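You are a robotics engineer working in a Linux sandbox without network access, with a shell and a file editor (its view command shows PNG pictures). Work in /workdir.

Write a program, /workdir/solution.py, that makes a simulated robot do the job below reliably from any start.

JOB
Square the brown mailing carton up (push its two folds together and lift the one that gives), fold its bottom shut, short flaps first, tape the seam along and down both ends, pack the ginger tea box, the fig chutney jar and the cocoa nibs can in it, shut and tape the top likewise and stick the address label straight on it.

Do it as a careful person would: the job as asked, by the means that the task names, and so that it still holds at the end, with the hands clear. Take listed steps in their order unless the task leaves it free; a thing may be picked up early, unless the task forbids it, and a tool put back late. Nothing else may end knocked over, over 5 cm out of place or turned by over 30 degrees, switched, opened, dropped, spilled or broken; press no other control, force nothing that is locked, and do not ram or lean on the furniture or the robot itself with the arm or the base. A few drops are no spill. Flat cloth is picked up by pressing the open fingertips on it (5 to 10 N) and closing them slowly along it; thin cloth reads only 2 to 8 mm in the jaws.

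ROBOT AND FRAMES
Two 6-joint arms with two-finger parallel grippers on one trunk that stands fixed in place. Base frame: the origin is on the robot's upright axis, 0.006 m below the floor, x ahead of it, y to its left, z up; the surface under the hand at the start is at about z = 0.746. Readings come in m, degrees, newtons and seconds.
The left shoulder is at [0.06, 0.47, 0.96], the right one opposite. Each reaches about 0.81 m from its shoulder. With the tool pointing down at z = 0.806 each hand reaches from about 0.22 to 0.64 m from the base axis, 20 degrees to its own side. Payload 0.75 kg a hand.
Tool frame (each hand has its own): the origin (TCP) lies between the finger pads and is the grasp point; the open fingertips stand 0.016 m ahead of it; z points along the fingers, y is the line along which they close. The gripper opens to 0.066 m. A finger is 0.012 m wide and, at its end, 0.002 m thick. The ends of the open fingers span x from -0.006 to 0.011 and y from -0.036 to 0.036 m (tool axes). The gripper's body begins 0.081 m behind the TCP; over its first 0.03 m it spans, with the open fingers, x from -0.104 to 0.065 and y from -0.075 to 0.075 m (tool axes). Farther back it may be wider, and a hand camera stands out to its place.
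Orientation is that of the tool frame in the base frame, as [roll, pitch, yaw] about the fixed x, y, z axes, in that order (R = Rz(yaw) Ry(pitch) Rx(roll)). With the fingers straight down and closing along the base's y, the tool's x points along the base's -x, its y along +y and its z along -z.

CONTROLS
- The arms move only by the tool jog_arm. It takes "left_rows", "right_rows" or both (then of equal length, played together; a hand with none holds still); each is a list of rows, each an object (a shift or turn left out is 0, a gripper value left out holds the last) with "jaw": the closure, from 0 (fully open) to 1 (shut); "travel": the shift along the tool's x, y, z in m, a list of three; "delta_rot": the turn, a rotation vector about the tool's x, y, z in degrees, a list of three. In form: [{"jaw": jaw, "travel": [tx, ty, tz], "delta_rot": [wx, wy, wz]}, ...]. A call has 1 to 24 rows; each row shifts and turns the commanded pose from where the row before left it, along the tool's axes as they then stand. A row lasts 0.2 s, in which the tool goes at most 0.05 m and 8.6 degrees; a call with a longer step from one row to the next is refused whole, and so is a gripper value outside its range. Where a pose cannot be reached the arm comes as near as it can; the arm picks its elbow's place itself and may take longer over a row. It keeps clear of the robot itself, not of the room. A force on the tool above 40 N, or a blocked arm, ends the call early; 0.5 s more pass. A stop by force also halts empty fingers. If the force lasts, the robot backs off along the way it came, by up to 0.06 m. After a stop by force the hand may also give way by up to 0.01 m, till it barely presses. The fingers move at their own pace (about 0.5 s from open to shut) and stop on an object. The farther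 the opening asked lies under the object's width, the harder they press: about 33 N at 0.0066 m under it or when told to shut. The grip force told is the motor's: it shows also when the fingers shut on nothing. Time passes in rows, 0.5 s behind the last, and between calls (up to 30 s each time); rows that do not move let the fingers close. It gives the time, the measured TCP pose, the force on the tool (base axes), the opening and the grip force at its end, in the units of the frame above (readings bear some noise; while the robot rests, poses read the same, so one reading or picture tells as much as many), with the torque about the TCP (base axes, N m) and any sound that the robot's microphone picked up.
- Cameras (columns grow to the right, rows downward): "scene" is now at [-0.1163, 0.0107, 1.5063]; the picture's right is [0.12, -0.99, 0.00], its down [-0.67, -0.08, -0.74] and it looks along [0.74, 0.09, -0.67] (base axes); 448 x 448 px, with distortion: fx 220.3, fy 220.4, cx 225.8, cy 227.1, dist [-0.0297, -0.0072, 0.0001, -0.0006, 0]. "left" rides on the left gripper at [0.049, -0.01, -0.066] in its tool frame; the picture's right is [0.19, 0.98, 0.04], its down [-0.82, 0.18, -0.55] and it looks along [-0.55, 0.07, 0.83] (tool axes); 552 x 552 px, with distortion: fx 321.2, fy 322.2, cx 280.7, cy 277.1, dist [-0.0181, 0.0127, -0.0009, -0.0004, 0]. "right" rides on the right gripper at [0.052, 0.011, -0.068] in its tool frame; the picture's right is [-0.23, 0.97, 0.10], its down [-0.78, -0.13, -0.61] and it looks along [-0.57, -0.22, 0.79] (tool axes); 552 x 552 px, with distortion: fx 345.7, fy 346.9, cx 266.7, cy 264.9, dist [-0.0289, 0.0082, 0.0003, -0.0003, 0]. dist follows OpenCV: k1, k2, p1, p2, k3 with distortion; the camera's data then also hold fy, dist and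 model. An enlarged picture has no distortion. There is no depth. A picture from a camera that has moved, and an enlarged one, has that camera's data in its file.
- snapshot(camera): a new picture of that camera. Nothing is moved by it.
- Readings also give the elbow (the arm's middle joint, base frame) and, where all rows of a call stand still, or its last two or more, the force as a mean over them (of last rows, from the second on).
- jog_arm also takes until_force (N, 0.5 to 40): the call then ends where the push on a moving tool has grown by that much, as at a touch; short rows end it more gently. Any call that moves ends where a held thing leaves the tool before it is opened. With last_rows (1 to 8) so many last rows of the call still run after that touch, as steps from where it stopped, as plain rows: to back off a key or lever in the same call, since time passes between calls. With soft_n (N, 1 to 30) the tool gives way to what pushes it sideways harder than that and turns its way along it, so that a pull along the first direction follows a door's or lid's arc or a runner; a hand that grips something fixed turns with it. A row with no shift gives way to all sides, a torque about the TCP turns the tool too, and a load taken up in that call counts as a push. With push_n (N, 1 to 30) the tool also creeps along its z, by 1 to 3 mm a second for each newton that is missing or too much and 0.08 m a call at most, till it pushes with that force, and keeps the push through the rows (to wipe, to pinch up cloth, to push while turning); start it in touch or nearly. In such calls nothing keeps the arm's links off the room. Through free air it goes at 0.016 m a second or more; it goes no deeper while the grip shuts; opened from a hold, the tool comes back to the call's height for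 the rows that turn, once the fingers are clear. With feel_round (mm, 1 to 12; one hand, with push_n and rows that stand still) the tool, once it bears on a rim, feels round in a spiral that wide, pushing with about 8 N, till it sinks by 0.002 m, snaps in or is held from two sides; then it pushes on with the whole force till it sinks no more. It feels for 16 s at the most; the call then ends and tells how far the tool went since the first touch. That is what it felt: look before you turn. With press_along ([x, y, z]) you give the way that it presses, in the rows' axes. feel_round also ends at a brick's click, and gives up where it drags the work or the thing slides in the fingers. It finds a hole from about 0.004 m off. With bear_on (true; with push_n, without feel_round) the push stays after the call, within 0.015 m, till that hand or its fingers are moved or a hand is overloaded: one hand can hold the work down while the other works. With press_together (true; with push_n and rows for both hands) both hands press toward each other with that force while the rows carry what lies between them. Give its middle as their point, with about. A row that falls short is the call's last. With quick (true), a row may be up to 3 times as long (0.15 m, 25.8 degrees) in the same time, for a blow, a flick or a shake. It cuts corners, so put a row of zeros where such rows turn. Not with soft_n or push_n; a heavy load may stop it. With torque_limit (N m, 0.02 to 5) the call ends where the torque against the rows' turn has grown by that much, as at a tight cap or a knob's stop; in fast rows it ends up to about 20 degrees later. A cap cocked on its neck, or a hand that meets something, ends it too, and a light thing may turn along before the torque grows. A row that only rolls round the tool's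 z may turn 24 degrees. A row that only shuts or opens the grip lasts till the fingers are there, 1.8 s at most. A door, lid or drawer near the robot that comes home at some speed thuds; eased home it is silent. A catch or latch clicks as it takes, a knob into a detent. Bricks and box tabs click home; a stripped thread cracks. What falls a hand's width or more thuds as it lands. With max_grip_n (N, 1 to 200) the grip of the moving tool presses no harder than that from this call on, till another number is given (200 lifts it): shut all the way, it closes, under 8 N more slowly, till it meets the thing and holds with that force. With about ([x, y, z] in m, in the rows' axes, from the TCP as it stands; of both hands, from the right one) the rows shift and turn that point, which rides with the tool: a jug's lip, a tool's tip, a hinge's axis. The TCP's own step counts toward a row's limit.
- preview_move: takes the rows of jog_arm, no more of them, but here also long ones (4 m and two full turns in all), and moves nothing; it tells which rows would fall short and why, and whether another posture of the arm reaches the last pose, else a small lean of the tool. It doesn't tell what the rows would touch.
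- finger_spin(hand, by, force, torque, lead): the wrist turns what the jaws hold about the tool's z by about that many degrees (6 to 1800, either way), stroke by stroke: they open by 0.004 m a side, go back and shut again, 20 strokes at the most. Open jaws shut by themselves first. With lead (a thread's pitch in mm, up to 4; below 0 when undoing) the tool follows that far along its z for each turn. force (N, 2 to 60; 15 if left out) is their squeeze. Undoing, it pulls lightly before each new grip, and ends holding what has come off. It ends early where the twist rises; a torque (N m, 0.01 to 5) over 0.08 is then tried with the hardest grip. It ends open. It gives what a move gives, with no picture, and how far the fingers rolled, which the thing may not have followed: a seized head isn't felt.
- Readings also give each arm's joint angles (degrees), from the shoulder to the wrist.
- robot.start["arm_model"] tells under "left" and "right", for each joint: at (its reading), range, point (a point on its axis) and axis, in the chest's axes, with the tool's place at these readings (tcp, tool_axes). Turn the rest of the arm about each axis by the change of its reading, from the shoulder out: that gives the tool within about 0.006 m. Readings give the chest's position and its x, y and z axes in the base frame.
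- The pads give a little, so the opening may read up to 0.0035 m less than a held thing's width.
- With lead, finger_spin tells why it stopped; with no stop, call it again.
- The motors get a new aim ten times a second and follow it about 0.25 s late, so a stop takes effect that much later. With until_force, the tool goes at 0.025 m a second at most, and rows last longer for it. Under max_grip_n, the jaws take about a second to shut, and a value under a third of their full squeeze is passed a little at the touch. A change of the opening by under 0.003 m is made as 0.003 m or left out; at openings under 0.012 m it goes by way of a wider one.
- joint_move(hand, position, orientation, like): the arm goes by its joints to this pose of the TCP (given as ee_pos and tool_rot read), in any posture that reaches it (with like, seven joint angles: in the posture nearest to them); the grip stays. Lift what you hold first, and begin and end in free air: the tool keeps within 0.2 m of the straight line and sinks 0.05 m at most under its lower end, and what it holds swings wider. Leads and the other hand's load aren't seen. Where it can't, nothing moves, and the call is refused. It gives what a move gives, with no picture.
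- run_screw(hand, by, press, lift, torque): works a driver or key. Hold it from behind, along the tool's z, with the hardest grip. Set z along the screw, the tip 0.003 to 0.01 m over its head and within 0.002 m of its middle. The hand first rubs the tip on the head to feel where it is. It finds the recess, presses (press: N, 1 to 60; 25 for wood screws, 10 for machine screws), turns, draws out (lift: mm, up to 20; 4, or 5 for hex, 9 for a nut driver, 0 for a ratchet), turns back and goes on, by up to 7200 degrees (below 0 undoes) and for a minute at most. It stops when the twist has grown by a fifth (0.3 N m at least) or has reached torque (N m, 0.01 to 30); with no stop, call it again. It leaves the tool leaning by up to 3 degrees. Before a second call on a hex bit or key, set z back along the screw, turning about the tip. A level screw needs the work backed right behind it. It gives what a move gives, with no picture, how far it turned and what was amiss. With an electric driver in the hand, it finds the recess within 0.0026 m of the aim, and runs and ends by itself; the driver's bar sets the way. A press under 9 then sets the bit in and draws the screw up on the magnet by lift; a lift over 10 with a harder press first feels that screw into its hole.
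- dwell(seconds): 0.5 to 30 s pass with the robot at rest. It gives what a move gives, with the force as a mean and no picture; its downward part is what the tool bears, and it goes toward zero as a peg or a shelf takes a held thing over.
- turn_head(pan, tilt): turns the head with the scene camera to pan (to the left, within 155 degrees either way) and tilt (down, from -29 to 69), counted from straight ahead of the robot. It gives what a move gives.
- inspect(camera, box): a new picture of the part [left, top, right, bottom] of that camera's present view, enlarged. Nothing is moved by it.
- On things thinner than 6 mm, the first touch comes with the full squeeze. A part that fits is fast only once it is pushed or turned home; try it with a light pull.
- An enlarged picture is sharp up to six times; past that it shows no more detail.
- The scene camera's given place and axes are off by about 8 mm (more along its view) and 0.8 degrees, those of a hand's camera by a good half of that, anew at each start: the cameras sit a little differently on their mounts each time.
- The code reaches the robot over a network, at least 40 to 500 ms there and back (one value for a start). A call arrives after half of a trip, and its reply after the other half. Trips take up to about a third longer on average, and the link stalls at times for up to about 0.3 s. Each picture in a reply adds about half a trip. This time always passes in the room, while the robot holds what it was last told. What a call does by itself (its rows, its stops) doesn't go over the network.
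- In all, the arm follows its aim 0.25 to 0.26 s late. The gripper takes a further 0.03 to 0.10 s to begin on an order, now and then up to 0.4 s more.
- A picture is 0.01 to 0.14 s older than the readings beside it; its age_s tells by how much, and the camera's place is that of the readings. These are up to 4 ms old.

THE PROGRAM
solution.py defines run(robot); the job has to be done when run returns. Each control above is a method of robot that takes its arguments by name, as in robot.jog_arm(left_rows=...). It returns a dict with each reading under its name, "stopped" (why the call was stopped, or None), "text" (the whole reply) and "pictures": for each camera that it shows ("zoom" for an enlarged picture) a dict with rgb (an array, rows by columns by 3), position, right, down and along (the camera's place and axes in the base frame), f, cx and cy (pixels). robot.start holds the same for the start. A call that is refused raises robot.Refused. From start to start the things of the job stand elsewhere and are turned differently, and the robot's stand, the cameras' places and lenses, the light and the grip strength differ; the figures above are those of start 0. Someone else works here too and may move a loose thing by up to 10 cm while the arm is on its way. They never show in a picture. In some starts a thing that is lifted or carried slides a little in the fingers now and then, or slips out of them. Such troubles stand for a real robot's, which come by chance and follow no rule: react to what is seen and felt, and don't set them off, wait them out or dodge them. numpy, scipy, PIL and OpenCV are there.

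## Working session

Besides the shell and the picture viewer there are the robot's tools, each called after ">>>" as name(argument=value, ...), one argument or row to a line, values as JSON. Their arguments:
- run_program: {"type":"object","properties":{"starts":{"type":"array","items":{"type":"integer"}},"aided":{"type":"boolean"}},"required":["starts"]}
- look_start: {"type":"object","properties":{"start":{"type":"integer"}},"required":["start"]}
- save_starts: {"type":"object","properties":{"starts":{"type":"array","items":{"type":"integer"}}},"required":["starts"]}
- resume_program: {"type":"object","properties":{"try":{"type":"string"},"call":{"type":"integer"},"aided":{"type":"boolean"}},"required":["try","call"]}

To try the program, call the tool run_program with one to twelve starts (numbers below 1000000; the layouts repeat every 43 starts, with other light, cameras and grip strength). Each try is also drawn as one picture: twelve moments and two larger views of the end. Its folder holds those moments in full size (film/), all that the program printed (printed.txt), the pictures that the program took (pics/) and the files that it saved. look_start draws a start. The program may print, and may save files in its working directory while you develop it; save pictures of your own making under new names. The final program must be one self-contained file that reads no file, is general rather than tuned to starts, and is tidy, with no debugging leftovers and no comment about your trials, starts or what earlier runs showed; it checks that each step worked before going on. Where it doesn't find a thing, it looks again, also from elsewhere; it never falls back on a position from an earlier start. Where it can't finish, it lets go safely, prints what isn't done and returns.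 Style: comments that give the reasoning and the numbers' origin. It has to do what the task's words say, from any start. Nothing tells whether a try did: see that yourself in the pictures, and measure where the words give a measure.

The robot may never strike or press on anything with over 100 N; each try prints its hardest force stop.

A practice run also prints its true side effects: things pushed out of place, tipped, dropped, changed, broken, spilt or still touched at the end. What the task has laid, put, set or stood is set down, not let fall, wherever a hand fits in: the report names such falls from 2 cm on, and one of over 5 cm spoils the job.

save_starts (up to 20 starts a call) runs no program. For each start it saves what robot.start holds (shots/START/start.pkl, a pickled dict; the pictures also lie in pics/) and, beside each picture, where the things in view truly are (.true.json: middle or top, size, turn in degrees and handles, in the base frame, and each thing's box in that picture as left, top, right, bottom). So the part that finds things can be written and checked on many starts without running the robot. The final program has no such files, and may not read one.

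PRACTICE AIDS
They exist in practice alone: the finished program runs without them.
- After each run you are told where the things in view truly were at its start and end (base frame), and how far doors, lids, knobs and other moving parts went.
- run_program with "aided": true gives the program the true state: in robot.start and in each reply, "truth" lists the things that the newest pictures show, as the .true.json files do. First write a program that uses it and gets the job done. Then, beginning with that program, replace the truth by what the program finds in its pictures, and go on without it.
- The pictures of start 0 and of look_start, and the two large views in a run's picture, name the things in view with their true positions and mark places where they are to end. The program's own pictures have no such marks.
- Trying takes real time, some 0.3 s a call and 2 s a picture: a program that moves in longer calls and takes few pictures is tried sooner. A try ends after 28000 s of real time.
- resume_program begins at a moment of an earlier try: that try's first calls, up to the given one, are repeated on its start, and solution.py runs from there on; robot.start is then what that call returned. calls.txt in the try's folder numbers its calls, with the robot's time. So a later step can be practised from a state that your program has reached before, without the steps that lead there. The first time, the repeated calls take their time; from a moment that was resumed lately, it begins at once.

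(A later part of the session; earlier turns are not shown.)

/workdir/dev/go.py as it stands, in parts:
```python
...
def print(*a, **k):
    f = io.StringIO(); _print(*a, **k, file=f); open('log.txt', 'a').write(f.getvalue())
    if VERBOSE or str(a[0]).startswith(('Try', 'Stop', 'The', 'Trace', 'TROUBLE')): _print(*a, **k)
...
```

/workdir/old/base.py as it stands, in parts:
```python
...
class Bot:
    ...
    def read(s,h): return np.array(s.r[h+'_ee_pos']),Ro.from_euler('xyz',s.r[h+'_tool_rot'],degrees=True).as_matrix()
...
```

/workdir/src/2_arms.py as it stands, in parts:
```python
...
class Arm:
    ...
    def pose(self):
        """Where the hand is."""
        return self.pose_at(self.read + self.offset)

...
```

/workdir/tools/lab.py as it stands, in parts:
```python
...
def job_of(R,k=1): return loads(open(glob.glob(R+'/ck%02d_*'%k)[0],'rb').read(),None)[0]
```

```bash
cd /workdir; sed -n 1,330p src/9_job.py
```

```text
# ----------------------------------------------------------------------------------- the job

class Job:
    """The steps. Each checks what it has done, and can be begun again after a Trouble."""

    def __init__(self, robot):
        self.rig = Rig(robot)
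        self.scene = Scene(self.rig)
        self.left, self.right = self.rig.arms
        self.work = None        # the spot where the carton is to stand
        self.attempt = 0        # at the present step
        self.gun_home = None    # where the tape gun belongs
        self.grasp = SAGGED     # the hand's pose in the gun's frame
        self.notches = 0        # by how many the gun presses harder than planned
        self.sealed = None      # the rim whose seam has been taped last
        self.pinch = None       # how the hand holds the label
        self.way_back = None    # down to where the thing in the hand came from

    def stages(self):
        return [('calibrate the arms', self.scene.take_bearings), ('find the things', self.scene.survey),
                ('square the carton up', self.square_up), ('stand it up', self.stand_up),
                ('fold the bottom shut', self.fold), ('tape the bottom', self.tape),
                ('lay the carton down', self.lay_down), ('set it upright', self.set_upright),
                *[(f'pack the {name}', self.pack) for name in PACKING],
                ('fold the top shut', self.fold), ('tape the top', self.tape), ('stick the label on', self.label)]

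    def persist(self, step, tries=5):
        for attempt in range(tries):
            try:
                self.attempt = attempt
                return step()
            except Trouble as trouble:
                if attempt == tries - 1:
                    raise
                print(f'Trying again, as {trouble}.')
                self.let_go()

    def let_go(self):
        """Backs the hands off, puts what they hold back where it came from (except the label), and parks them."""
        for arm in self.rig.arms[::-1]:
            with contextlib.suppress(Trouble):
                self.rig.go(arm, arm.pose, above(arm.pose @ Pose(-.02 * Z), .04), step=.01)
                arm.anchored = False
                for _ in range(5):
                    if arm.clearance(arm.q, self.scene.blocks())[0] < .01:
                        self.rig.go(arm, above(arm.aim @ Pose(-.008 * Z), .02), step=.01)
        for arm in self.rig.arms:
            for _ in range(3):
                with contextlib.suppress(Trouble):
                    if arm.weight and arm.width > .003:
                        self.put_down(arm, *self.way_back)
                    elif arm.weight:
                        arm.hold()
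                    self.scene.park(arm)
                    break

    def enter(self, arm, ways, width=None, touched=(), enough=AMPLE):
        """Chooses one of the ways, which may touch the things `touched`, and goes to its start."""
        choice = arm.choose(ways, BODY + self.scene.blocks(*touched), enough=enough, width=width)
        if choice.margin < -.004:
            raise Trouble(f'the {arm.side} hand has no room or no reach for its way')
        self.scene.travel(arm, choice.path[0], width)
        return choice.way

    def enter_carton(self, arm, ways, width=None, enough=AMPLE):
        return self.enter(arm, self.scene.carton.pose @ ways, width, [self.scene.carton], enough)

    def hover(self, arm, thing, ways):
        """Goes to the start of one of the ways (in a thing's frame) and has another look, as someone
        may have moved the thing meanwhile. Gives the way that it has chosen."""
        for _ in range(4):
            planned = thing.pose
            way = self.enter(arm, planned @ ways, WIDE, [thing], .01)
            self.scene.find(thing, arm)
            if apart(planned, thing.pose) < .015:
                if norm(arm.aim.p - way[0].p) > .001:       # it has made way for the scene camera
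                    self.enter(arm, [way], WIDE, [thing])
                return planned.inverse() @ way
        raise Trouble(f'the {thing.name} does not stay in one place')

    def pick(self, arm, good, grasps):
        for _ in range(2):      # it may still be moved while the hand comes down
            way = self.hover(arm, good, descents(grasps))
            self.rig.go(arm, good.pose @ way[1], step=.012)
            seen = self.scene.look(good, good.pose, arm=arm)
            if seen.quality > FAINT and apart(seen.pose, good.pose) < .015:
                break
        grasp, way, half = as_held(good, way[-1]), good.pose @ way, good.blocks()[0][1]
        self.rig.go(arm, way[-1], step=.012)
        self.grip(arm, good, good.seen.width, 12)
        balls = np.array([(x, 0, z, half[1]) for x in (half[1] - half[0], half[0] - half[1]) for z in (.02, .04)])
        arm.hold(carried(balls, grasp), 1)
        self.way_back = good, [way]
        self.rig.go(arm, *way[1::-1], step=.015)
        return grasp

    def grip(self, arm, thing, width, force):
        if arm.pose.p[2] > arm.aim.p[2] + .012:
            raise Trouble(f'a finger has come down on top of the {thing.name}')
        self.rig.jaws(arm, 0, force)
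        if not .7 * width < arm.width < 1.2 * width:
            self.rig.jaws(arm, WIDE)
            raise Trouble(f'the jaws did not close on the {thing.name}')

    def put_down(self, arm, thing, ways, gap=.03, into=None):
        """Sets what the hand holds down along one of the ways, with a light push so that it does
        not fall, opens by `gap` and comes back. Gives the hand's pose down there."""
        way = self.enter(arm, ways, touched=[thing, into], enough=.008)
        if into:
            self.make_sure()
        self.rig.go(arm, *way[1:-1], way[-1].shifted(ZERO, -Z * (1 + arm.weight)), step=.009)
        if arm.width < .01:
            raise Trouble(f'the {thing.name} has slipped out of the hand')
        self.rig.jaws(arm, arm.width + gap)
        arm.hold()
        self.rig.go(arm, above(way[-1], .02), *[pose for pose in way[::-1] if pose.p[2] > way[-1].p[2] + .05], step=.015)
        return way[-1]

    def feel_down(self, arm):
        """Lowers the hand in small steps till it follows no more: a picture tells a height only to 0.01 m."""
        for _ in range(14):
            height = arm.height
            self.rig.go(arm, above(arm.aim, -.0025))
            if arm.height > height - .001:
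                break
        return arm.aim

    def draw_out(self, box):
        """Where the robot's plate leaves no room for a finger beside the box, slides it out with the
        fingertips on its top. It goes mostly lengthwise, as it would tip across its width."""
        def room(move):
            return distance_to(blocks, points_in(box.blocks(box.pose.shifted(move)))).min()

        for force in range(1, 7):
            if distance_to(BASE, box.pose @ lattice((0,), (-.068, .068), (.07,))).min() > 0:
                return
            blocks, inward = BODY + self.scene.blocks(box), -np.sign(box.pose.R[0, 1])
            ways = descents([touching((0, .008 * inward, box.seen.height + .012), tool(yaw, tilt))
                             for tilt in (0, 10, -10) for yaw in (90, -90)])
            arm = max(self.rig.arms, key=lambda arm: arm.choose(box.pose @ ways, blocks, width=WIDE).margin)
            self.scene.park(self.rig.other(arm))
            way, before = self.hover(arm, box, ways), box.pose
            move = max(lattice((-.065, .065), (-.035, 0, .035), (0,)) @ before.R.T, key=room)
            self.rig.go(arm, *before @ way[1:], step=.01)
            hand = self.feel_down(arm)
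            self.rig.go(arm, hand.shifted(ZERO, -force * Z), hand.shifted(move, 2 * unit(move) - force * Z),
                        hand.shifted(move), *[pose.shifted(move) for pose in before @ way[1::-1]], step=.008)
            box.seen.pose = before.shifted(move)
            self.scene.find(box, arm)
        raise Trouble(f'the {box.name} does not come away from the robot')

    def bring(self, good, keep_clear=NOTHING, waiting=()):
        """Takes an article to a free place outside the balls `keep_clear`. If it is hemmed in, it
        has to wait till its nearest neighbour is gone."""
        def ways(grasp):
            return [place @ descents([grasp])[0] for place in places]

        def distance(other):
            return 1 if other in (good, *waiting) else norm(other.pose.p - good.pose.p)

        if good.turned:
            self.draw_out(good)
        places = places_for(self.scene, good, keep_clear, self.work.pose)
        blocks, plans = BODY + self.scene.blocks(good), [(-1, None, None)]
        for arm, tilt in itertools.product(self.rig.arms, (0, 18, 32)):
            grasps = goods_grasps(good, tilt)
            pick = arm.choose(good.pose @ descents(grasps), blocks, width=WIDE, enough=.01)
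            if pick.margin > 0 and places:
                options = ways(as_held(good, good.pose.inverse() @ pick.way[-1]))
                put = arm.choose(options, blocks, enough=.008, width=WIDE)
                plans.append((min(pick.margin, put.margin, .008) - 1e-5 * options.index(put.way), arm, grasps))
        margin, arm, grasps = max(plans, key=lambda plan: plan[0])
        neighbour = min(self.scene.goods, key=distance)
        if margin < .002 and distance(neighbour) < .12:
            self.bring(neighbour, np.vstack([keep_clear, (*good.pose.p, .09)]), (good, *waiting))
            return self.bring(good, keep_clear, waiting)
        if arm is None:
            raise Trouble(f'no hand can take the {good.name}')
        self.scene.park(self.rig.other(arm))
        grasp = self.pick(arm, good, grasps)
        good.seen.pose = self.put_down(arm, good, ways(grasp)) @ grasp.inverse()
        self.scene.find(good, arm)

    def clear(self, balls):
        """Moves the loose things that are among the balls."""
        scene = self.scene
        if in_way(scene.gun, balls):
            place = place_for_gun(scene, balls)
            self.take_gun()
            self.lay_gun(place)
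        for good in sorted(scene.goods, key=lambda good: -good.pose.p[1]):
            if in_way(good, balls):
                self.bring(good, balls)

    def drag(self, goal, force):
        """Slides the flat carton, with a hand near each fold. If the left one does not reach it
        yet, the right one, which cannot turn it alone, brings the left fold to its place."""
        scene, here, end = self.scene, self.scene.carton.pose, goal
        ways = {self.left: dragging(.03 - END, ((0, 20), (20, 35))), self.right: dragging(.17) + dragging(.12)}
        if self.left.choose(here @ ways[self.left], BODY + scene.blocks(scene.carton), width=0).margin < 0:
            ways = {self.right: dragging(.05 - END) + dragging(0) + dragging(SIDE)}
            end = here.shifted(goal @ (-END * X) - here @ (-END * X))
            scene.park(self.left)
        hands = {arm: here.inverse() @ self.enter_carton(arm, options, 0, .008)[1] for arm, options in ways.items()}
        if self.unmoved():
            self.rig.trace({arm: [here @ above(pose, .015), here @ pose] for arm, pose in hands.items()}, .012)
            pull = 3 * unit(end.p - here.p) - force * Z
            self.rig.trace({arm: [(spot @ pose).shifted(ZERO, pull) for spot in here.toward(end, (.1, .4, .7, 1))]
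                            + [end @ pose, end @ above(pose, .09)] for arm, pose in hands.items()}, .012)
            scene.carton.seen.pose = goal
        if self.left not in hands:
            scene.park(self.right)
        scene.find(scene.carton)

    def unmoved(self, slack=.012):
        """Another look at the carton when the hands have come: someone may have moved it meanwhile."""
        before = self.scene.carton.seen
        if self.scene.spot(self.scene.carton) and apart(before.pose, self.scene.carton.pose) > slack:
            return False
        self.scene.carton.seen = before     # that view was the freer one
        return True

    def make_sure(self):
        """The same for the opened carton; the hands hide more of it, so small differences mean nothing."""
        if not self.unmoved(.03):
            raise Trouble('the carton has been moved')

    def raised(self):
        return getattr(self.scene.carton.seen, 'skew', FLAT)

    def make_room(self):
        """Clears the way and slides the flat carton till it can be opened. Ends with the hands
        over its folds, and gives their ways."""
        scene = self.scene
        self.work = self.work or working_spot(scene)
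        for count in range(7):
            # Once it is partly raised, sliding would press it flat again.
            spot = opening_spot(scene, .005 + .002 * count + .0005 * (self.raised() - FLAT))
            self.clear(np.vstack([spot.balls, self.work.balls]))
            if spot.pose is not scene.carton.pose:
                self.drag(spot.pose, min(7 + count, 11))
                continue
            ways = [self.enter_carton(arm, [way], WIDE) for arm, way in zip(self.rig.arms, opening())]
            if self.unmoved():
                return ways
        raise Trouble('the carton does not come to where it can be opened')

    def expect(self, state):
        """Checks that the carton has come into a new state. Away from where the hands have left it,
        other edges may mimic that state, so there the old one has to fit worse."""
        scene = self.scene
        seen = scene.sight(state)
        if seen.quality > SURE and apart(seen.pose, state.pose) < .04:
            scene.carton, state.seen = state, seen
            return
        if state.model is scene.carton.model or scene.sight(scene.carton).quality < max(seen.quality, FAINT):
            scene.carton = state
        scene.find(scene.carton)
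        if scene.carton is not state:
            raise Trouble('the carton has stayed as it was')

    def lying(self, pose, near):
        return Thing('carton', lying_carton, lying_room, pose, 20, skew=(70, 105), near=(near, near))

    def standing(self, pose, rim, **folds):
        folds = folds or dict.fromkeys(('left', 'right', 'near', 'far'), (-15, 15))
        return Thing('carton', standing_carton, standing_room, pose, 20, rim=(rim, rim), skew=(72, 102), **folds)

    def square_up(self):
        rig, scene = self.rig, self.scene
        scene.find(scene.carton)
        ways = self.make_room()
        frame, hands = scene.carton.pose, functools.partial(raising, tilt=(33, 25, 40)[self.attempt % 3])
        start = max(FLAT, self.raised() - 1.5)
        scene.carton.sizes['skew'] = FLAT, 95     # should it slip, it stays partly raised
        rig.both(frame @ [hands(start, gap=.008)], step=.01)
        # The left hand gives way a little, so that its joints' friction helps it to hold.
        touch, frame = frame @ Pose(X * .004), frame @ Pose(X * -.002)
        rig.both([touch @ hands(start, 3), frame @ hands(start, SQUEEZE)], step=.003)
        rig.both(frame @ [hands(angle, SQUEEZE) for angle in (2.3, 3, 4, 5, 6, 8, *np.linspace(10, 102.5, 38)) if angle > start])
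        rig.go(self.left, *ways[0][-2:])
        # Card springs back by some 45 degrees, so it is bent past square by as much.
        rig.go(self.right, *[frame @ hands(angle, SQUEEZE)[1] for angle in np.linspace(105, 134, 12)])
        rig.call('dwell', seconds=4)
        back = [frame @ hands(angle)[1].shifted(X * WIDTH * (cos(125) - cos(134))) for angle in range(125, 80, -5)]
        rig.go(self.right, *back, back[-1].shifted(frame.R @ (.05, 0, .06)))
        self.expect(self.lying(frame @ Pose(X * .015), -TUBE))

    def roll(self, roll, result):
        """Takes the carton between the hands, rolls it over and sets it down as the Thing `result`."""
        rig, scene = self.rig, self.scene
        before, after, angle = roll
        seen = scene.carton.seen
        lean = X * cos(seen.skew) * (before.p[2] if scene.carton.model is lying_carton else before.p[1])
        ways = rolling(seen.pose @ before.shifted(lean), result.pose @ after, angle)
        pairs = [*zip(*[self.enter(*choice, [scene.carton]) for choice in zip(rig.arms, ways, (WIDE, 0))])]
        self.make_sure()
        rig.both(pairs[1:2])
        rig.both(pairs[2:3], step=.005)
        rig.both(pairs[3:-3], step=.015)
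        rig.both(pairs[-3:-1], step=.007)
        rig.both(pairs[-1:])
        self.expect(result)

    def stand_up(self):
        self.roll(STAND_UP, self.standing(self.work.pose, BOTTOM_UP))

    def lay_down(self):
        self.roll(LAY_DOWN, self.lying(self.work.pose @ ON_ITS_SIDE, -WALL / 2))

    def set_upright(self):
        self.roll(SET_UPRIGHT, self.standing(self.work.pose, UPRIGHT))

    def settle(self, slack):
        """Slides the standing carton back to its spot if it has strayed, which also squares it."""
        seen = self.scene.carton.seen
        if apart(seen.pose, self.work.pose) > slack or abs(seen.skew - 90) > 6:
            result, axis = copy.deepcopy(self.scene.carton), Pose(Z * (seen.rim - .028))
            result.seen.pose = self.work.pose
            self.roll((axis, axis, 0), result)

    def see_flaps(self):
        scene = self.scene
        scene.carton = self.standing(scene.carton.pose, scene.carton.seen.rim, near=(-15, 90), far=(-15, 90))
        scene.find(scene.carton)
        return scene.carton.seen

    def fold_three(self, frame, rim):
        """Both short flaps at once, so that their pushes cancel. The right hand then wedges them
        down while the left one folds the near flap, which locks them."""
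```

```bash
cd /workdir; cat > /tmp/lay.py <<'E'
exec(open('/workdir/tools/lab.py').read())
seen={}
for R in sorted(glob.glob('runs/*_start*'),key=lambda r:int(r.split('/')[1].split('_')[0])):
    if int(R.split('/')[1].split('_')[0])<100: continue
    st=int(R.split('start')[1].split('_')[0]) if R.split('start')[1].isdigit() else None
    if st is None or not glob.glob(R+'/ck01_*'): continue
    seen[st%43]=R
rows=[]
for l,R in sorted(seen.items()):
    try: s=job_of(R).scene
    except Exception as e: print(l,R,e); continue
    f=lambda t:'%.3f %.3f %4.0f'%(*t.pose.p[:2],t.pose.yaw)
    print(l,R[5:],'| carton',f(s.carton),'| leaflet',f(s.leaflet),'| gun',f(s.gun),'| feeder',f(s.feeder),'| front %.3f'%s.top[:,0,0].min())
E
python /tmp/lay.py; cat src/2_arms.py
```

```text
0 110_start172 | carton 0.483 -0.116 -112 | leaflet 0.677 -0.215    3 | gun 0.420 -0.504   37 | feeder 0.612 0.151 -112 | front 0.291
1 113_start216 | carton 0.409 -0.271  -90 | leaflet 0.616 -0.406   -3 | gun 0.364 -0.639  -58 | feeder 0.548 -0.009 -107 | front 0.183
2 110_start174 | carton 0.327 -0.289  -89 | leaflet 0.557 -0.326  -14 | gun 0.242 -0.671  -12 | feeder 0.540 0.009 -119 | front 0.219
3 110_start175 | carton 0.404 -0.128  -84 | leaflet 0.621 -0.166    4 | gun 0.408 -0.467   21 | feeder 0.545 0.157  -99 | front 0.201
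4 113_start219 | carton 0.481 -0.219 -104 | leaflet 0.649 -0.314  -15 | gun 0.395 -0.570  -15 | feeder 0.635 0.075  -76 | front 0.235
5 110_start177 | carton 0.368 -0.338  -85 | leaflet 0.582 -0.354   -4 | gun 0.337 -0.753  -66 | feeder 0.547 -0.028  -84 | front 0.182
6 113_start221 | carton 0.377 -0.268 -116 | leaflet 0.552 -0.444  -10 | gun 0.275 -0.739    7 | feeder 0.523 -0.043  -88 | front 0.109
7 113_start222 | carton 0.356 -0.228  -99 | leaflet 0.581 -0.354  -18 | gun 0.240 -0.639   -4 | feeder 0.573 0.029  -98 | front 0.072
8 113_start223 | carton 0.431 -0.285  -87 | leaflet 0.660 -0.371   -4 | gun 0.413 -0.643    2 | feeder 0.573 -0.008  -99 | front 0.255
9 111_start181 | carton 0.481 -0.201  -89 | leaflet 0.674 -0.156    1 | gun 0.546 -0.573   35 | feeder 0.534 0.137  -47 | front 0.194
10 113_start225 | carton 0.460 -0.215 -102 | leaflet 0.649 -0.325   -6 | gun 0.406 -0.593  -28 | feeder 0.535 0.061  -99 | front 0.237
11 110_start183 | carton 0.438 -0.244  -73 | leaflet 0.611 -0.236   13 | gun 0.471 -0.564  -49 | feeder 0.467 0.074  -65 | front 0.162
12 111_start184 | carton 0.368 -0.315 -117 | leaflet 0.589 -0.367  -15 | gun 0.342 -0.725   -9 | feeder 0.568 -0.068  -89 | front 0.167
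13 113_start228 | carton 0.467 -0.226 -104 | leaflet 0.649 -0.227    7 | gun 0.492 -0.588   -9 | feeder 0.511 0.113  -92 | front 0.201
14 111_start186 | carton 0.477 -0.146  -69 | leaflet 0.700 -0.163    3 | gun 0.557 -0.592   87 | feeder 0.539 0.158  -51 | front 0.218
15 111_start187 | carton 0.376 -0.233  -98 | leaflet 0.553 -0.286   -7 | gun 0.298 -0.698  -65 | feeder 0.518 0.033 -119 | front 0.123
16 113_start231 | carton 0.441 -0.134 -101 | leaflet 0.605 -0.223   -2 | gun 0.430 -0.574  -35 | feeder 0.565 0.142  -70 | front 0.201
17 110_start189 | carton 0.411 -0.110  -89 | leaflet 0.588 -0.115   -9 | gun 0.384 -0.428  -26 | feeder 0.443 0.237 -100 | front 0.183
18 113_start233 | carton 0.458 -0.122  -82 | leaflet 0.669 -0.065   12 | gun 0.514 -0.444   15 | feeder 0.490 0.213  -75 | front 0.181
19 113_start234 | carton 0.462 -0.107  -83 | leaflet 0.649 -0.074   15 | gun 0.491 -0.475   50 | feeder 0.489 0.190  -83 | front 0.177
20 114_start20 | carton 0.440 -0.145  -79 | leaflet 0.695 -0.202   14 | gun 0.548 -0.605  -17 | feeder 0.526 0.144  -93 | front 0.183
21 114_start21 | carton 0.459 -0.110  -75 | leaflet 0.650 -0.100    1 | gun 0.468 -0.441  -23 | feeder 0.547 0.190  -77 | front 0.219
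22 114_start22 | carton 0.486 -0.339 -107 | leaflet 0.678 -0.407  -16 | gun 0.413 -0.730   40 | feeder 0.618 -0.034 -119 | front 0.231
23 114_start23 | carton 0.453 -0.241 -129 | leaflet 0.664 -0.356   14 | gun 0.446 -0.692  -23 | feeder 0.535 0.023  -63 | front 0.219
24 114_start24 | carton 0.411 -0.090  -78 | leaflet 0.644 -0.183    5 | gun 0.415 -0.495  -43 | feeder 0.532 0.199  -71 | front 0.219
26 114_start26 | carton 0.422 -0.345  -64 | leaflet 0.641 -0.466   13 | gun 0.343 -0.717   34 | feeder 0.575 -0.069 -110 | front 0.219
27 114_start27 | carton 0.377 -0.110  -98 | leaflet 0.595 -0.140   -0 | gun 0.398 -0.543   20 | feeder 0.483 0.159  -61 | front 0.201
28 114_start28 | carton 0.360 -0.122  -82 | leaflet 0.616 -0.276   -1 | gun 0.357 -0.506   59 | feeder 0.536 0.089 -115 | front 0.178
29 114_start29 | carton 0.367 -0.201  -99 | leaflet 0.517 -0.388   -4 | gun 0.235 -0.623   -4 | feeder 0.525 0.016  -99 | front 0.082
# -------------------------------------------------------------------------------------- arms

# The chain of the arm model: the upper arm is cranked, and the three wrist axes meet in a point.
UPPER_ARM, CRANK, FOREARM, HAND = .3058, 11.24, .3, .1998
JOINT_LOW = vec(-175, -104, 2, -175, -105, -175)
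JOINT_HIGH = vec(175, 70, 160, 175, 126, 175)
# How the soft joints lag behind their motors' aim: stiffness (N m / rad), the angle that
# friction holds back, and per m of lever of the arm's own weight, the droop and further friction.
STIFFNESS = vec(150, 265, 227, 78, 37, 10)
FRICTION = vec(.19, .25, .46, .24, .26, .2)
DROOP, DRAG = vec(0, 2, 1.25, 5, 3, 0), vec(0, 1.4, 0, 0, 0, 0)

# The fingers end in an edge along the tool's x: its middle, and its corners on the hand's slim
# and bulky sides. Then the back of a shut finger, 0.02 m from its end.
TIP, HEEL, TOE = vec(.003, 0, .016), vec(.009, 0, .016), vec(-.003, 0, .016)
KNUCKLE = vec(.005, .011, -.004)
WIDE, AMPLE = .066, .02
NOTHING = np.zeros((0, 4))
# The hand as balls (x, y, z, radius): the rail, the camera, the housing on the bulky side with
# its bracket, the motor. Then one finger, with y counted outwards from its pad.
HAND_BALLS = np.array([(.002, y, -.086, .027) for y in (-.055, -.028, 0, .028, .055)] + [
    (.052, 0, -.08, .022), (-.09, 0, -.118, .035), (-.045, 0, -.12, .025),
    (0, 0, -.125, .036), (0, 0, -.165, .04), (0, 0, -.2, .045)])
FINGER_BALLS = np.array([(.003, .002, .011, .005), (.003, .005, -.004, .01),
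                         (.003, .009, -.025, .016), (.002, .01, -.052, .026)])
# The robot's own plate with the foot of each arm on it, and then the mast of its head.
BASE = [block(Pose(), (-.2, -.61, .75), (.182, .61, .835))] + [
    block(Pose((.06, y, .8)), (-half, -half, 0), (half, half, height))
    for y in (.47, -.47) for half, height in ((.075, .12), (.055, .19))]
BODY = BASE + [block(Pose(), (-.3, -.1, .8), (-.02, .1, 1.65))]


class Arm:
    """One arm: its kinematics, its bulk and what its motors were last told."""

    def __init__(self, side):
        self.side = side
        sign = 1 if side == 'left' else -1
        self.mirror = vec(-sign, 1, 1, -sign, 1, -sign)
        self.told = Pose((.06, .47 * sign, .96))
        self.read = np.zeros(6)         # the last readings
        self.motors = np.zeros(6)       # the angles that the motors aim at
        self.anchored = False           # whether these are known for sure
        self.q = np.zeros(6)            # the true angles that this is meant to give
        self.slide = np.zeros(6)        # which way each joint last moved, -1 to 1
        self.push = ZERO
        self.width = WIDE               # the jaws' opening as read
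        self.correct()
        self.hold()

    def correct(self, offset=0, foot=Pose(), seat=Pose()):
        """Notes the true angles less the readings, and how the arm and its camera truly sit."""
        self.offset, self.shoulder, self.seat = offset, self.told @ foot, seat

    def hold(self, balls=NOTHING, weight=0, middle=ZERO, point=TIP, give=0):
        """Notes what the hand carries (tool frame), the point with which it then pushes, and how
        far a push twists it between the jaws (rad / N m); the other way round it wedges tight."""
        self.load, self.weight, self.middle, self.point, self.give = balls, weight, middle, point, give

    def links(self, q):
        """Elbow, wrist, the tool's axes and the six joint axes, for one posture or many."""
        waist = self.shoulder.R @ turn('z', q[..., 0])
        elbow = self.shoulder.p + waist @ turn('y', q[..., 1] + CRANK) @ Z * UPPER_ARM
        fore = waist @ turn('y', q[..., 1] + q[..., 2]) @ turn('z', q[..., 3])
        R = fore @ turn('y', q[..., 4]) @ turn('z', q[..., 5])
        axes = np.stack([waist @ Z, waist @ Y, waist @ Y, fore @ Z, fore @ Y, R @ Z], -2)
        return elbow, elbow + fore @ Z * FOREARM, R, axes

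    def pose_at(self, q):
        _, wrist, R, _ = self.links(q)
        return Pose(wrist + R @ Z * HAND, R)

    @property
    def aim(self):
        """Where the hand is meant to be."""
        return self.pose_at(self.q).shifted(ZERO, self.push)

    @property
    def pose(self):
        """Where the hand is."""
        return self.pose_at(self.read + self.offset)

    @property
    def height(self):
        """Of the point with which it pushes."""
        return (self.pose @ self.point)[2]

    def as_told(self, q):
        """The pose that the robot itself takes these angles to give."""
        return self.told @ self.shoulder.inverse() @ self.pose_at(q)

    def camera(self, told, read):
        """Where the hand's camera truly was, from its told place at these readings."""
        return self.pose_at(read + self.offset) @ self.as_told(read).inverse() @ told @ self.seat

    def travel_left(self, q):
        motors = q - self.offset
        return np.minimum(motors - JOINT_LOW, JOINT_HIGH - motors).min(-1)

    def solve(self, poses, bend):
        """The postures along a way, elbow up and with the wrist bent to the side `bend` (1 or -1).
        With them, how far the way keeps from a stretched arm, a joint's end and a straight wrist
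        (where two joints whirl), on the scale of a clearance: 2 mm for a degree."""
        R = self.shoulder.R.T @ np.array([pose.R for pose in poses])
        x, y, z = (self.shoulder.inverse() @ np.array([pose.p for pose in poses]) - R[..., 2] * HAND).T
        span = np.sqrt(x * x + y * y + z * z)
        slope, waist = atan2(np.hypot(x, y), z), atan2(y, x)
        upper, lower = (np.degrees(np.arccos(np.clip((a * a + span * span - b * b) / (2 * a * span), -1, 1)))
                        for a, b in ((UPPER_ARM, FOREARM), (FOREARM, UPPER_ARM)))
        W = turn('y', -slope - lower) @ turn('z', -waist) @ R
        q = np.column_stack([waist, slope - upper - CRANK, upper + lower + CRANK,
                             atan2(bend * W[:, 1, 2], bend * W[:, 0, 2]),
                             bend * atan2(np.hypot(W[:, 0, 2], W[:, 1, 2]), W[:, 2, 2]),
                             atan2(bend * W[:, 2, 1], -bend * W[:, 2, 0])])
        leap = np.abs(np.diff(q, axis=0)).max(initial=0)
        angle = min(self.travel_left(q).min() - 2, .7 * (np.abs(q[:, 4]).min() - 4), 130 - leap)
        return q, min(.002 * angle, .595 - span.max())

    def balls(self, q, width=None, load=None):
        """Middles and radii of the balls round the load, fingers, hand, forearm and upper arm."""
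        elbow, wrist, R, _ = self.links(np.atleast_2d(q))
        finger = FINGER_BALLS + vec(0, (self.width if width is None else width) / 2, 0, 0)
        hand = np.vstack([self.load if load is None else load,
                          finger, finger * vec(1, -1, 1, 1), HAND_BALLS])
        along = np.linspace(.2, 1, 5)[:, None]
        middles = [wrist[:, None] + (hand[:, :3] + Z * HAND) @ R.transpose(0, 2, 1),
                   wrist[:, None] + (elbow - wrist)[:, None] * along,
                   elbow[:, None] + (self.shoulder.p - elbow)[:, None] * along[:3]]
        return np.concatenate(middles, 1), np.r_[hand[:, 3], np.full(8, .045)]

    def clearance(self, q, blocks, other=None, **bulk):
        """For each posture, the gap to the blocks, to the other arm and to its own links."""
        middles, radii = self.balls(q, **bulk)
        # The last eleven balls are the wrist and the links: four adjoin the hand, and one the foot.
        gap = (distance_to(blocks, middles) - radii)[:, :-1].min(1)
        pairs = [(middles[:, :-11], radii[:-11], middles[:, -7:], radii[-7:] - .01)]
        if other:
            pairs.append((middles, radii, *other.balls(other.q)))
        for a, ra, b, rb in pairs:
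            apart = np.sqrt(((a[:, :, None] - b[:, None]) ** 2).sum(-1)) - ra[:, None] - rb
            gap = np.minimum(gap, apart.min((1, 2)))
        return gap

    def choose(self, ways, blocks, other=None, enough=AMPLE, **bulk):
        """Of several ways (lists of poses) the first with enough to spare in reach and room, or else
        the one with the most: its margin, the way and its postures."""
        best = None
        for way in ways:
            options = [self.solve(way, bend) for bend in (1, -1)]
            for path, margin in sorted(options, key=lambda option: np.abs(option[0][0] - self.q).max()):
                if best is None or margin > best.margin:
                    margin = min(margin, self.clearance(path, blocks, other, **bulk).min(), AMPLE)
                    if best is None or margin > best.margin:
                        best = SimpleNamespace(margin=margin, way=way, path=path)
            if best.margin >= enough:
                break
        return best

    def lag(self, q, push):
        """By how much the joints rest short of their motors' aim."""
        elbow, wrist, R, axes = self.links(q)
        origins = np.array([self.shoulder.p, self.shoulder.p, elbow, wrist, wrist, wrist])
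        pushing, bearing = (np.cross(axes, wrist + R @ (Z * HAND + point) - origins) @ force
                            for point, force in ((self.point, push), (self.middle, Z * self.weight)))
        flex = (pushing + bearing) / STIFFNESS + vec(0, 0, 0, 0, 0, self.give * max(pushing[5], 0))
        lever = (np.outer([1.6, 1.6, 0, 0, 0, 0], elbow - self.shoulder.p)
                 + np.outer([1.2, 1.2, 1.2, 0, 0, 0], wrist - elbow) + R @ Z * .05)
        lever = np.cross(axes, lever) @ Z
        return np.degrees(flex) + DROOP * lever + (FRICTION + DRAG * abs(lever)) * self.slide

    def felt(self, direction):
        """The push that way, by the lag of the last joint: it is the softest, with the least friction."""
        free, pushing = (self.lag(self.q, push)[5] for push in (ZERO, direction))
        return (self.motors[5] - self.read[5] - free) / (pushing - free)

    def lead(self, q, push):
        """Notes the next posture and gives the motors' aim that makes up for the joints' lag."""
        # Friction takes its full value within a tenth of a degree.
        self.slide = np.clip(self.slide + 10 * (q - self.q), -1, 1)
        self.q, self.push = q, push
        return q - self.offset + self.lag(q, push)

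    def row(self, motors):
        """The jog_arm row that takes the commanded pose on to these angles."""
        step = self.pose_at(self.motors).inverse() @ self.pose_at(motors)
        self.motors = motors
        return {'travel': step.p.tolist(), 'delta_rot': twist_of(step.R).tolist()}

    def rows_between(self, a, b):
        """How many rows a step takes, a little under jog_arm's 0.05 m and 8.6 degrees each."""
        step = self.pose_at(a).inverse() @ self.pose_at(b)
        return max(norm(step.p) / .045, norm(twist_of(step.R)) / 7.8, np.abs(b - a).max() / 9)

    def restart(self):
        """After a stop, the robot commands about the pose that it has measured."""
        self.motors, self.q = self.read, self.read + self.offset
        self.slide, self.push, self.anchored = np.zeros(6), ZERO, False


class Rig:
    """Moves the two arms."""

    def __init__(self, robot):
        self.robot = robot
        self.arms = self.left, self.right = Arm('left'), Arm('right')
        self.sounds = ''
        self.dice = np.random.default_rng(0)
        self.note(robot.start)
        for arm in self.arms:
            arm.restart()

    def other(self, arm):
        return self.right if arm is self.left else self.left

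    def note(self, reply):
        for arm in self.arms:
            if arm.side + '_joint angles' in reply:
                arm.read = np.delete(reply[arm.side + '_joint angles'], 2) * arm.mirror
                arm.width = reply[arm.side + '_grip_width']
        self.sounds += ''.join(line for line in reply['text'].splitlines() if 'heard' in line)
        return reply

    def call(self, control, **arguments):
        try:
            return self.note(getattr(self.robot, control)(**arguments))
        except self.robot.Refused as refusal:
            raise Trouble(f'{control} was refused: {refusal}') from None

    def anchor(self, arm):
        """Rows are relative; a joint_move on the spot makes the commanded pose a known one.
        Close by the other arm it is refused, and has to wait."""
        motors = arm.read + arm.lag(arm.read + arm.offset, ZERO)
        pose, q = arm.as_told(motors), arm.read + arm.offset
        with contextlib.suppress(Trouble):
            self.call('joint_move', hand=arm.side, position=pose.p.tolist(),
                      orientation=Rotation.from_matrix(pose.R).as_euler('xyz', degrees=True).tolist(),
                      like=np.insert(motors * arm.mirror, 2, 0).tolist())
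            arm.motors, arm.q, arm.push, arm.anchored = motors, q, ZERO, True

    def play(self, paths, width=None, **options):
        """Plays {arm: [(posture, push), ...]} together, an entry a row where the limits allow."""
        rows = {arm: [] for arm in paths}
        for entries in zip(*paths.values()):
            legs = [(arm, arm.motors, arm.lead(*entry)) for arm, entry in zip(paths, entries)]
            parts = 1 + int(max(arm.rows_between(a, b) for arm, a, b in legs))
            for arm, a, b in legs:
                rows[arm] += [arm.row(a + (b - a) * (k + 1) / parts) for k in range(parts)]
        if width is not None:
            for arm in paths:
                rows[arm][0]['jaw'] = float(np.clip(1 - width / WIDE, 0, 1))
        for first in range(0, max(map(len, rows.values())), 24):
            reply = self.call('jog_arm', **options,
                              **{arm.side + '_rows': rows[arm][first:first + 24] for arm in paths})
            if reply['stopped']:
                for arm in paths:
                    arm.restart()
                raise Trouble(f'a move was stopped: {reply["stopped"]}')
            if 'out of reach' in reply['text']:
                break
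        if 'out of reach' in reply['text'] or any(np.abs(arm.read - arm.motors).max() > 25 for arm in paths):
            for arm in paths:
                arm.restart()
                self.anchor(arm)
            raise Astray('an arm could not follow its way')

    def trace(self, ways, step=.02, width=None):
        """Takes {arm: [pose, ...]} along straight lines, in step; `step` is the way per row."""
        lines = {arm: [arm.aim] for arm in ways}
        for poses in zip(*ways.values()):
            legs = [(lines[arm][-1], pose) for arm, pose in zip(ways, poses)]
            # A turn counts like the way of a point 0.15 m out; a push grows by 3 N a row at most.
            count = 1 + int(max(max(norm(b.p - a.p) / step, norm(b.push - a.push) / 3,
                                    norm(twist_of(a.R.T @ b.R)) / min(6, 380 * step))
                                for a, b in legs))
            for arm, (a, b) in zip(ways, legs):
                lines[arm] += a.toward(b, np.arange(1, count + 1) / count)
        paths = {}
        for arm, line in lines.items():
            path, margin = arm.solve(line, np.sign(arm.q[4]))
            if margin < -.006:
                raise Trouble(f'the {arm.side} arm cannot reach along its way')
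            paths[arm] = [(q, pose.push) for q, pose in zip(path, line)][1:]
        self.play(paths, width)

    def go(self, arm, *poses, **how):
        self.trace({arm: poses}, **how)

    def both(self, pairs, **how):
        self.trace(dict(zip(self.arms, zip(*pairs))), **how)

    def jaws(self, arm, width, force=200):
        self.play({arm: [(arm.q, arm.push)]}, width, max_grip_n=force)

    def ease(self, arm):
        """Stops making up for the elbow's friction: on a stretched arm it reads as half of the 40 N that end a move."""
        arm.slide[2] = 0
        self.play({arm: [(arm.q, arm.push)]})

    def route(self, arm, goal, blocks):
        """A clear path by the joints: straight, or else by way of one raised posture near each end."""
        def line(a, b):
            return np.linspace(a, b, 2 + int(np.abs((b - a) * vec(2, 2, 2, 1, 1, 1)).max() / 5))

        def gaps(path):
            return arm.clearance(path, blocks, self.other(arm))

        # Keep 2.5 cm off everything; near an end that is closer, no closer than that end.
        ends = np.array([arm.q, goal])
        end_gaps = gaps(ends) - .003

        def clear(a, b):
            path = line(a, b)
            from_ends = np.abs(path[:, None] - ends).max(-1)
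            return (gaps(path) > np.minimum(.025, (end_gaps + .0007 * from_ends).min(1))).all()

        if clear(*ends):
            return list(ends)
        exits = [[end] for end in ends]
        for spread in (6, 12, 20, 30, 45):
            for end, found in zip(ends, exits):
                for _ in range(10):
                    via = end + spread * (self.dice.normal(size=6) * vec(1, .5, .7, 1, 1, 1)
                                          - vec(0, 1, 0, 0, 0, 0))
                    if arm.travel_left(via) > 5 and via[2] > 25 and via[1] > -50 and clear(end, via):
                        found.append(via)
            ways = sorted(([arm.q, a, b, goal] for a, b in itertools.product(*exits)),
                          key=lambda way: norm(np.diff(way, axis=0), axis=1).sum())
            for way in ways[:20] + ways[20::1 + len(ways) // 40]:
                if clear(way[1], way[2]):
                    return way
        raise Trouble(f'the {arm.side} arm finds no clear way')

    def travel(self, arm, goal, blocks, width=None, tries=3):
        """Takes the arm to a posture through free air, easing in and out; slower with a load."""
        if len(arm.load) and width is not None:
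            raise Trouble(f'the {arm.side} hand is not free')
        if not arm.anchored:
            self.anchor(arm)
        corners = self.route(arm, goal, blocks)
        fine = np.vstack([np.linspace(a, b, 8) for a, b in zip(corners, corners[1:])])
        length = np.cumsum([0] + [arm.rows_between(a, b) for a, b in zip(fine, fine[1:])])
        time = np.linspace(0, 1, 3 + int(length[-1] * (2.2 if len(arm.load) else 1.4)))[1:]
        done = (time - np.sin(2 * np.pi * time) / 20) * length[-1]
        path = np.column_stack([ramp(done, length, joint) for joint in fine.T])
        try:
            self.play({arm: [(q, ZERO) for q in path]}, width)
        except Astray:
            # Where the wrist passes through straight, the robot may lose track; go on from there.
            if tries == 1:
                raise
            self.travel(arm, goal, blocks, width, tries - 1)
```

```bash
cd /workdir; sed -n 330,700p src/9_job.py
```

```text
        down while the left one folds the near flap, which locks them."""
        rig, left, right = self.rig, self.left, self.right
        folder, _ = (frame.R.T @ self.enter_carton(arm, ways, WIDE, .01)[0].R for arm, ways in zip(rig.arms, folding(rim)))
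        self.make_sure()
        rig.both(zip(*frame @ [sweeping(short_flap, rim, -1, folder), sweeping(short_flap, rim, 1, WEDGE)]))
        rig.go(right, *frame @ [wedging(rim, -.001, (-2, 0, -1.5)), wedging(rim, .016, -2.5 * Z)], step=.004)
        off = short_flap(rim, -1, folder, 60, .02)
        rig.go(left, *frame @ [short_flap(rim, -1, folder, 80), off], step=.01)
        rig.go(left, *frame @ [off.shifted((-.04, 0, .06)), *sweeping(long_flap, rim, -1, folder)], width=0)
        rig.jaws(right, .04)
        rig.go(right, *frame @ [wedging(rim, -.095), wedging(rim, -.11).shifted(.06 * X)])
        rig.go(left, *frame @ closing(long_flap, rim, -1, folder)[::-1])

    def fold_far_flap(self, frame, rim):
        """It takes some 5 N, more than friction holds the carton with, so the right hand backs it."""
        rig, left, right = self.rig, self.left, self.right
        far, near = (self.enter_carton(*choice, .01) for choice in zip(rig.arms, folding(rim)[2:], (0, WIDE)))
        flap = long_flap, rim, 1, frame.R.T @ far[0].R
        rig.go(right, *near[1:])
        rig.jaws(right, BACKING_JAWS, 12)
        rig.go(left, *frame @ (sweeping(*flap) + closing(*flap)[::-1]))
        rig.go(left, left.aim.shifted(frame.R @ (-.08, 0, .02)))
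        rig.jaws(right, WIDE)
        rig.go(right, *near[::-1], near[0].shifted(frame.R @ (.13, .04, .06)))

    def fold(self):
        self.see_flaps()
        self.settle(.015)
        before = self.scene.carton.seen
        if before.near < 30:
            self.fold_three(before.pose, before.rim)
        self.fold_far_flap(before.pose, before.rim)
        # Once folded, the far flap is seen edge on and may be missed; it has given way if the carton has not.
        after = self.see_flaps()
        if after.near < 30 or after.far < 30 and apart(before.pose, after.pose) > .025:
            raise Trouble('the carton has slid away from under the fingers')

    def take_gun(self):
        gun, right = self.scene.gun, self.right
        way = self.hover(right, gun, gun_ways())
        way, self.gun_home = gun.pose @ way, self.gun_home or gun.pose
        self.rig.go(right, above(way[-1], .04), way[-1], step=.012)
        # Under the full grip it would stop somewhere short of sagging all the way.
        self.grip(right, gun, .022, 16)
        self.hold_gun(SAGGED)
        self.rig.go(right, *way[-2::-1], step=.012)
        self.rig.jaws(right, 0)

    def lay_gun(self, place):
        self.gauge_gun()
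        self.put_down(self.right, self.scene.gun, laying(place, self.grasp), WIDE)
        self.scene.gun.seen.pose = place
        self.scene.find(self.scene.gun, self.right)

    def return_gun(self, place):
        gun = self.scene.gun
        if not len(self.right.load):
            self.scene.find(gun)
            if apart(gun.pose, place) < .035:
                return
            self.take_gun()
        self.lay_gun(place)
        if apart(gun.pose, place) > .035:
            raise Trouble('the tape gun is not back in its place')

    def hold_gun(self, grasp):
        self.grasp, self.way_back = grasp, (self.scene.gun, laying(self.scene.gun.pose, grasp))
        self.right.hold(carried(GUN_BALLS, grasp), 3.4, grasp.inverse() @ ROLL, grasp.inverse() @ ROLLER, .23)

    def gauge_gun(self):
        """Measures how the gun sits in the jaws, holding it so that the camera looks across them."""
        scene, right = self.scene, self.right
        self.enter(right, [[standing((x, y, scene.table + z), yaw) @ Pose(R=turn('y', slope) @ turn('x', 90)) @ self.grasp]
                           for slope, yaw, z, y, x in lattice((112, 100), (-70, -85), (.3, .42), (-.5, -.42), (.4, .45))],
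                   touched=[scene.gun])
        outline = Outline(held_gun, right.pose @ self.grasp.inverse() @ IN_JAWS, x=.03, y=.035, yaw=20, flex=6)
        seen = outline.fit([scene.zoom(outline.extent)])
        if seen.quality > .45:      # the hand hides much of it
            self.hold_gun(IN_JAWS @ seen.pose.inverse() @ right.pose)

    def roll_tape(self, run, sound='rip', anew=False):
        """Takes the gun through a run, and tells whether the tape was heard. It sticks only where the
        roller bears on it, with a rip every 20 mm or so. Failing that, presses a notch harder
        from here on: at the run's end, which lays the slack tape too, or all `anew`."""
        def harder(pose):
            more = self.notches * unit(pose.push)
            return pose.shifted(.0012 * more, pose.push + .4 * more)

        for self.notches in range(self.notches, self.notches + 5):
            since = len(self.rig.sounds)
            self.rig.go(self.right, *map(harder, run), step=.005)
            if any(word in self.rig.sounds[since:] for word in (sound, 'snap')):
                return True
            run = run if anew else run[-1:]
        return False

    def lay_strip(self):
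        """Tells whether the strip was heard to run in one piece up the right wall and along the seam."""
        rig, scene, left, right = self.rig, self.scene, self.left, self.right
        frame, rim = scene.carton.pose, scene.carton.seen.rim
        way = self.enter_carton(left, straddling(rim), WIDE)
        self.make_sure()
        rig.go(left, *way[1:], step=.008)
        # The tape takes only near the seam, and the gun may twist off it to either side.
        seam = frame @ Pose(Y * (0, .007, -.007)[self.attempt % 3])
        options = [taping(seam, rim, self.grasp, slope) for slope in (34, 36, 38, 40)]
        ways = [*map(joined, options)]
        runs = options[ways.index(self.enter(right, ways, touched=[scene.carton, scene.gun], enough=-.003))]
        rig.go(right, runs['near'][1], step=.012)
        self.notches = 0
        begun = self.roll_tape(runs['right end'], anew=True) and self.roll_tape(runs['right edge'])
        rig.sounds = ''
        if not (begun and self.roll_tape(runs['right seam'])):
            raise Trouble('the tape does not stick')
        # The tape holds the flaps by now, so the left hand can get out of its path.
        rig.go(left, above(left.aim, .04).shifted(frame.R @ (-.04, 0, 0)))
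        rig.go(left, *self.enter_carton(left, cornering(rim), 0, .006)[1:], step=.008)
        rig.ease(left)
        checks, heights = zip(*[(self.roll_tape([pose]), right.height) for pose in runs['left seam']])
        # The roller drops by 15 mm or more as it leaves the top.
        for pose in runs['left edge']:
            if right.height > heights[-2] - .009:
                rig.go(right, pose, step=.005)
        whole = all(checks) and 'snap' not in rig.sounds
        # This way round the gun has up to 10 degrees of play in the jaws. The hand takes that up
        # by turning, till the roller is felt to bear; less will do where the tape is heard.
        play = 0
        for pose, firm in zip(runs['left end'], (2.4, 3.6, 3.6)):
            rig.sounds = ''
            for play in np.arange(play, 12, 1.5):
                rig.go(right, Pose(pose.p, pose.R @ turn('z', -play), pose.push), step=.005)
                if right.felt(frame.R @ X) > (1.2 if rig.sounds else firm):
                    break
        if not rig.sounds.endswith('snap'):
            self.roll_tape(runs['cut'], 'snap')
        rig.go(right, *runs['away'], step=.012)
        rig.go(left, above(left.aim, .05))
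        return whole

    def tape(self):
        def reach(frame):
            return self.right.choose([joined(taping(frame, rim, self.grasp))], BODY).margin

        scene, attempt = self.scene, self.attempt
        rim = self.see_flaps().rim
        if attempt in (1, 2) and reach(self.work.pose) < -.004:     # the gun sat farther out in the jaws than planned
            self.work.pose @= Pose(X * .008)
        self.settle(.025 if reach(scene.carton.pose) > 0 else .005)
        self.take_gun()
        self.gauge_gun()
        if self.grasp.p[2] > SAGGED.p[2] + .012:
            raise Trouble('the gun has slid out to the fingertips')
        if self.lay_strip():
            self.sealed = rim
        scene.carton = Thing('carton', taped_carton, taped_room, scene.carton.pose, 20, rim=(rim, rim), skew=(82, 98))
        self.persist(functools.partial(self.return_gun, scene.gun.pose if scene.goods else self.gun_home))
        scene.park(self.left)
        scene.find(scene.carton)
        # A further strip adds to the ones before; it is not worth it for the last few millimetres.
        if self.sealed != rim or scene.taped_down() < .046 - .004 * attempt:
            raise Trouble('the tape does not run along the seam and down both ends')

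    def pack(self):
        scene, right = self.scene, self.right
        good = scene.goods[0]
        self.settle(.035)
        if good.turned:
            self.draw_out(good)
        grasps = packing_grasps(good)
        if right.choose(good.pose @ descents(grasps), BODY + scene.blocks(good), width=WIDE).margin < .002:
            self.bring(good)
        scene.park(self.left)
        grasp = self.pick(right, good, grasps)
        self.put_down(right, good, [scene.carton.pose @ packing(good.name, grasp)], .008, scene.carton)
        scene.goods.remove(good)
        scene.find(scene.carton)

    def take_label(self):
        rig, scene, left = self.rig, self.scene, self.left
        carton, feeder = scene.carton, scene.feeder

        def margin(choice):
            spot, pinch = choice
            others = BODY + scene.blocks(carton, feeder)
            # The hand comes down past the carton's left end, and the lightest touch would shift it.
            take = left.choose(feeder.pose @ peeling(pinch), others + carton.blocks(spot @ Pose(X * -.008)), width=LABEL_JAWS)
            put = left.choose(spot @ [labelling(pinch)], others + feeder.blocks(), width=0)
            return min(.008, take.margin, put.margin) - .003 * (spot is not carton.pose)

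        scene.park(left)
        scene.find(feeder)
        aside = [carton.pose @ Pose(shift) for shift in lattice((.012, .025), (0, -.02), (0,)) if self.attempt % 2 == 0]
        spot, self.pinch = max(itertools.product([carton.pose, *aside], PINCHES), key=margin)
        if spot in aside:
            self.work.pose = spot
            self.settle(0)
        way = self.enter(left, feeder.pose @ peeling(self.pinch), LABEL_JAWS, [feeder], .004)
        rig.go(left, *way[1:3], step=.006)
        rig.jaws(left, 0)
        rig.go(left, *way[3:], step=.005)
        left.hold(LABEL_BALLS)

    def label(self):
        rig, scene, left, right = self.rig, self.scene, self.left, self.right
        if not len(left.load):
            self.take_label()
        way, frame = self.enter_carton(left, [labelling(self.pinch)]), scene.carton.pose
        if scene.look(scene.feeder, scene.feeder.pose).quality > SURE:      # its outline includes the label
            left.hold()
            raise Trouble('the label has stayed on the feeder')
        self.enter_carton(right, [[dabbing(.11, .09), dabbing(-.05)]], .045)
        self.make_sure()
        rig.go(left, *way[1:4], step=.004)
        rig.go(right, *frame @ [dabbing(.01, .03), dabbing(.01, .01), dabbing(.01)], step=.008)
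        rig.go(left, above(way[3], .005), width=.014)
        left.hold()
        rig.go(left, *way[4:], step=.006)
        # Stroking would take the light carton along, so the label is dabbed down.
        rig.go(right, *frame @ [dabbing(x, height) for x in (.01, .03, .048, -.01, -.03, -.048) for height in (.01, 0, .01)],
               step=.008)
        for arm in (right, left):
            scene.park(arm)
        scene.find(scene.carton)
        place = scene.carton.pose @ LABEL_PLACE
        seen = scene.look(Thing('label', label, None, place, 20), place, .03, 20)
        if seen.quality < SURE or abs(seen.pose.yaw - scene.carton.pose.yaw) > 6:
            raise Trouble('the label is not to be seen straight on the carton')


def run(robot):
    job = Job(robot)
    stages = job.stages()
    try:
        while stages:
            job.persist(stages[0][1])
            del stages[0]
        print('The carton is packed, taped and labelled.')
    except Trouble as trouble:
        job.let_go()
        print(f'Stopped, as {trouble}. Not done: {", ".join(name for name, _ in stages)}.')
```

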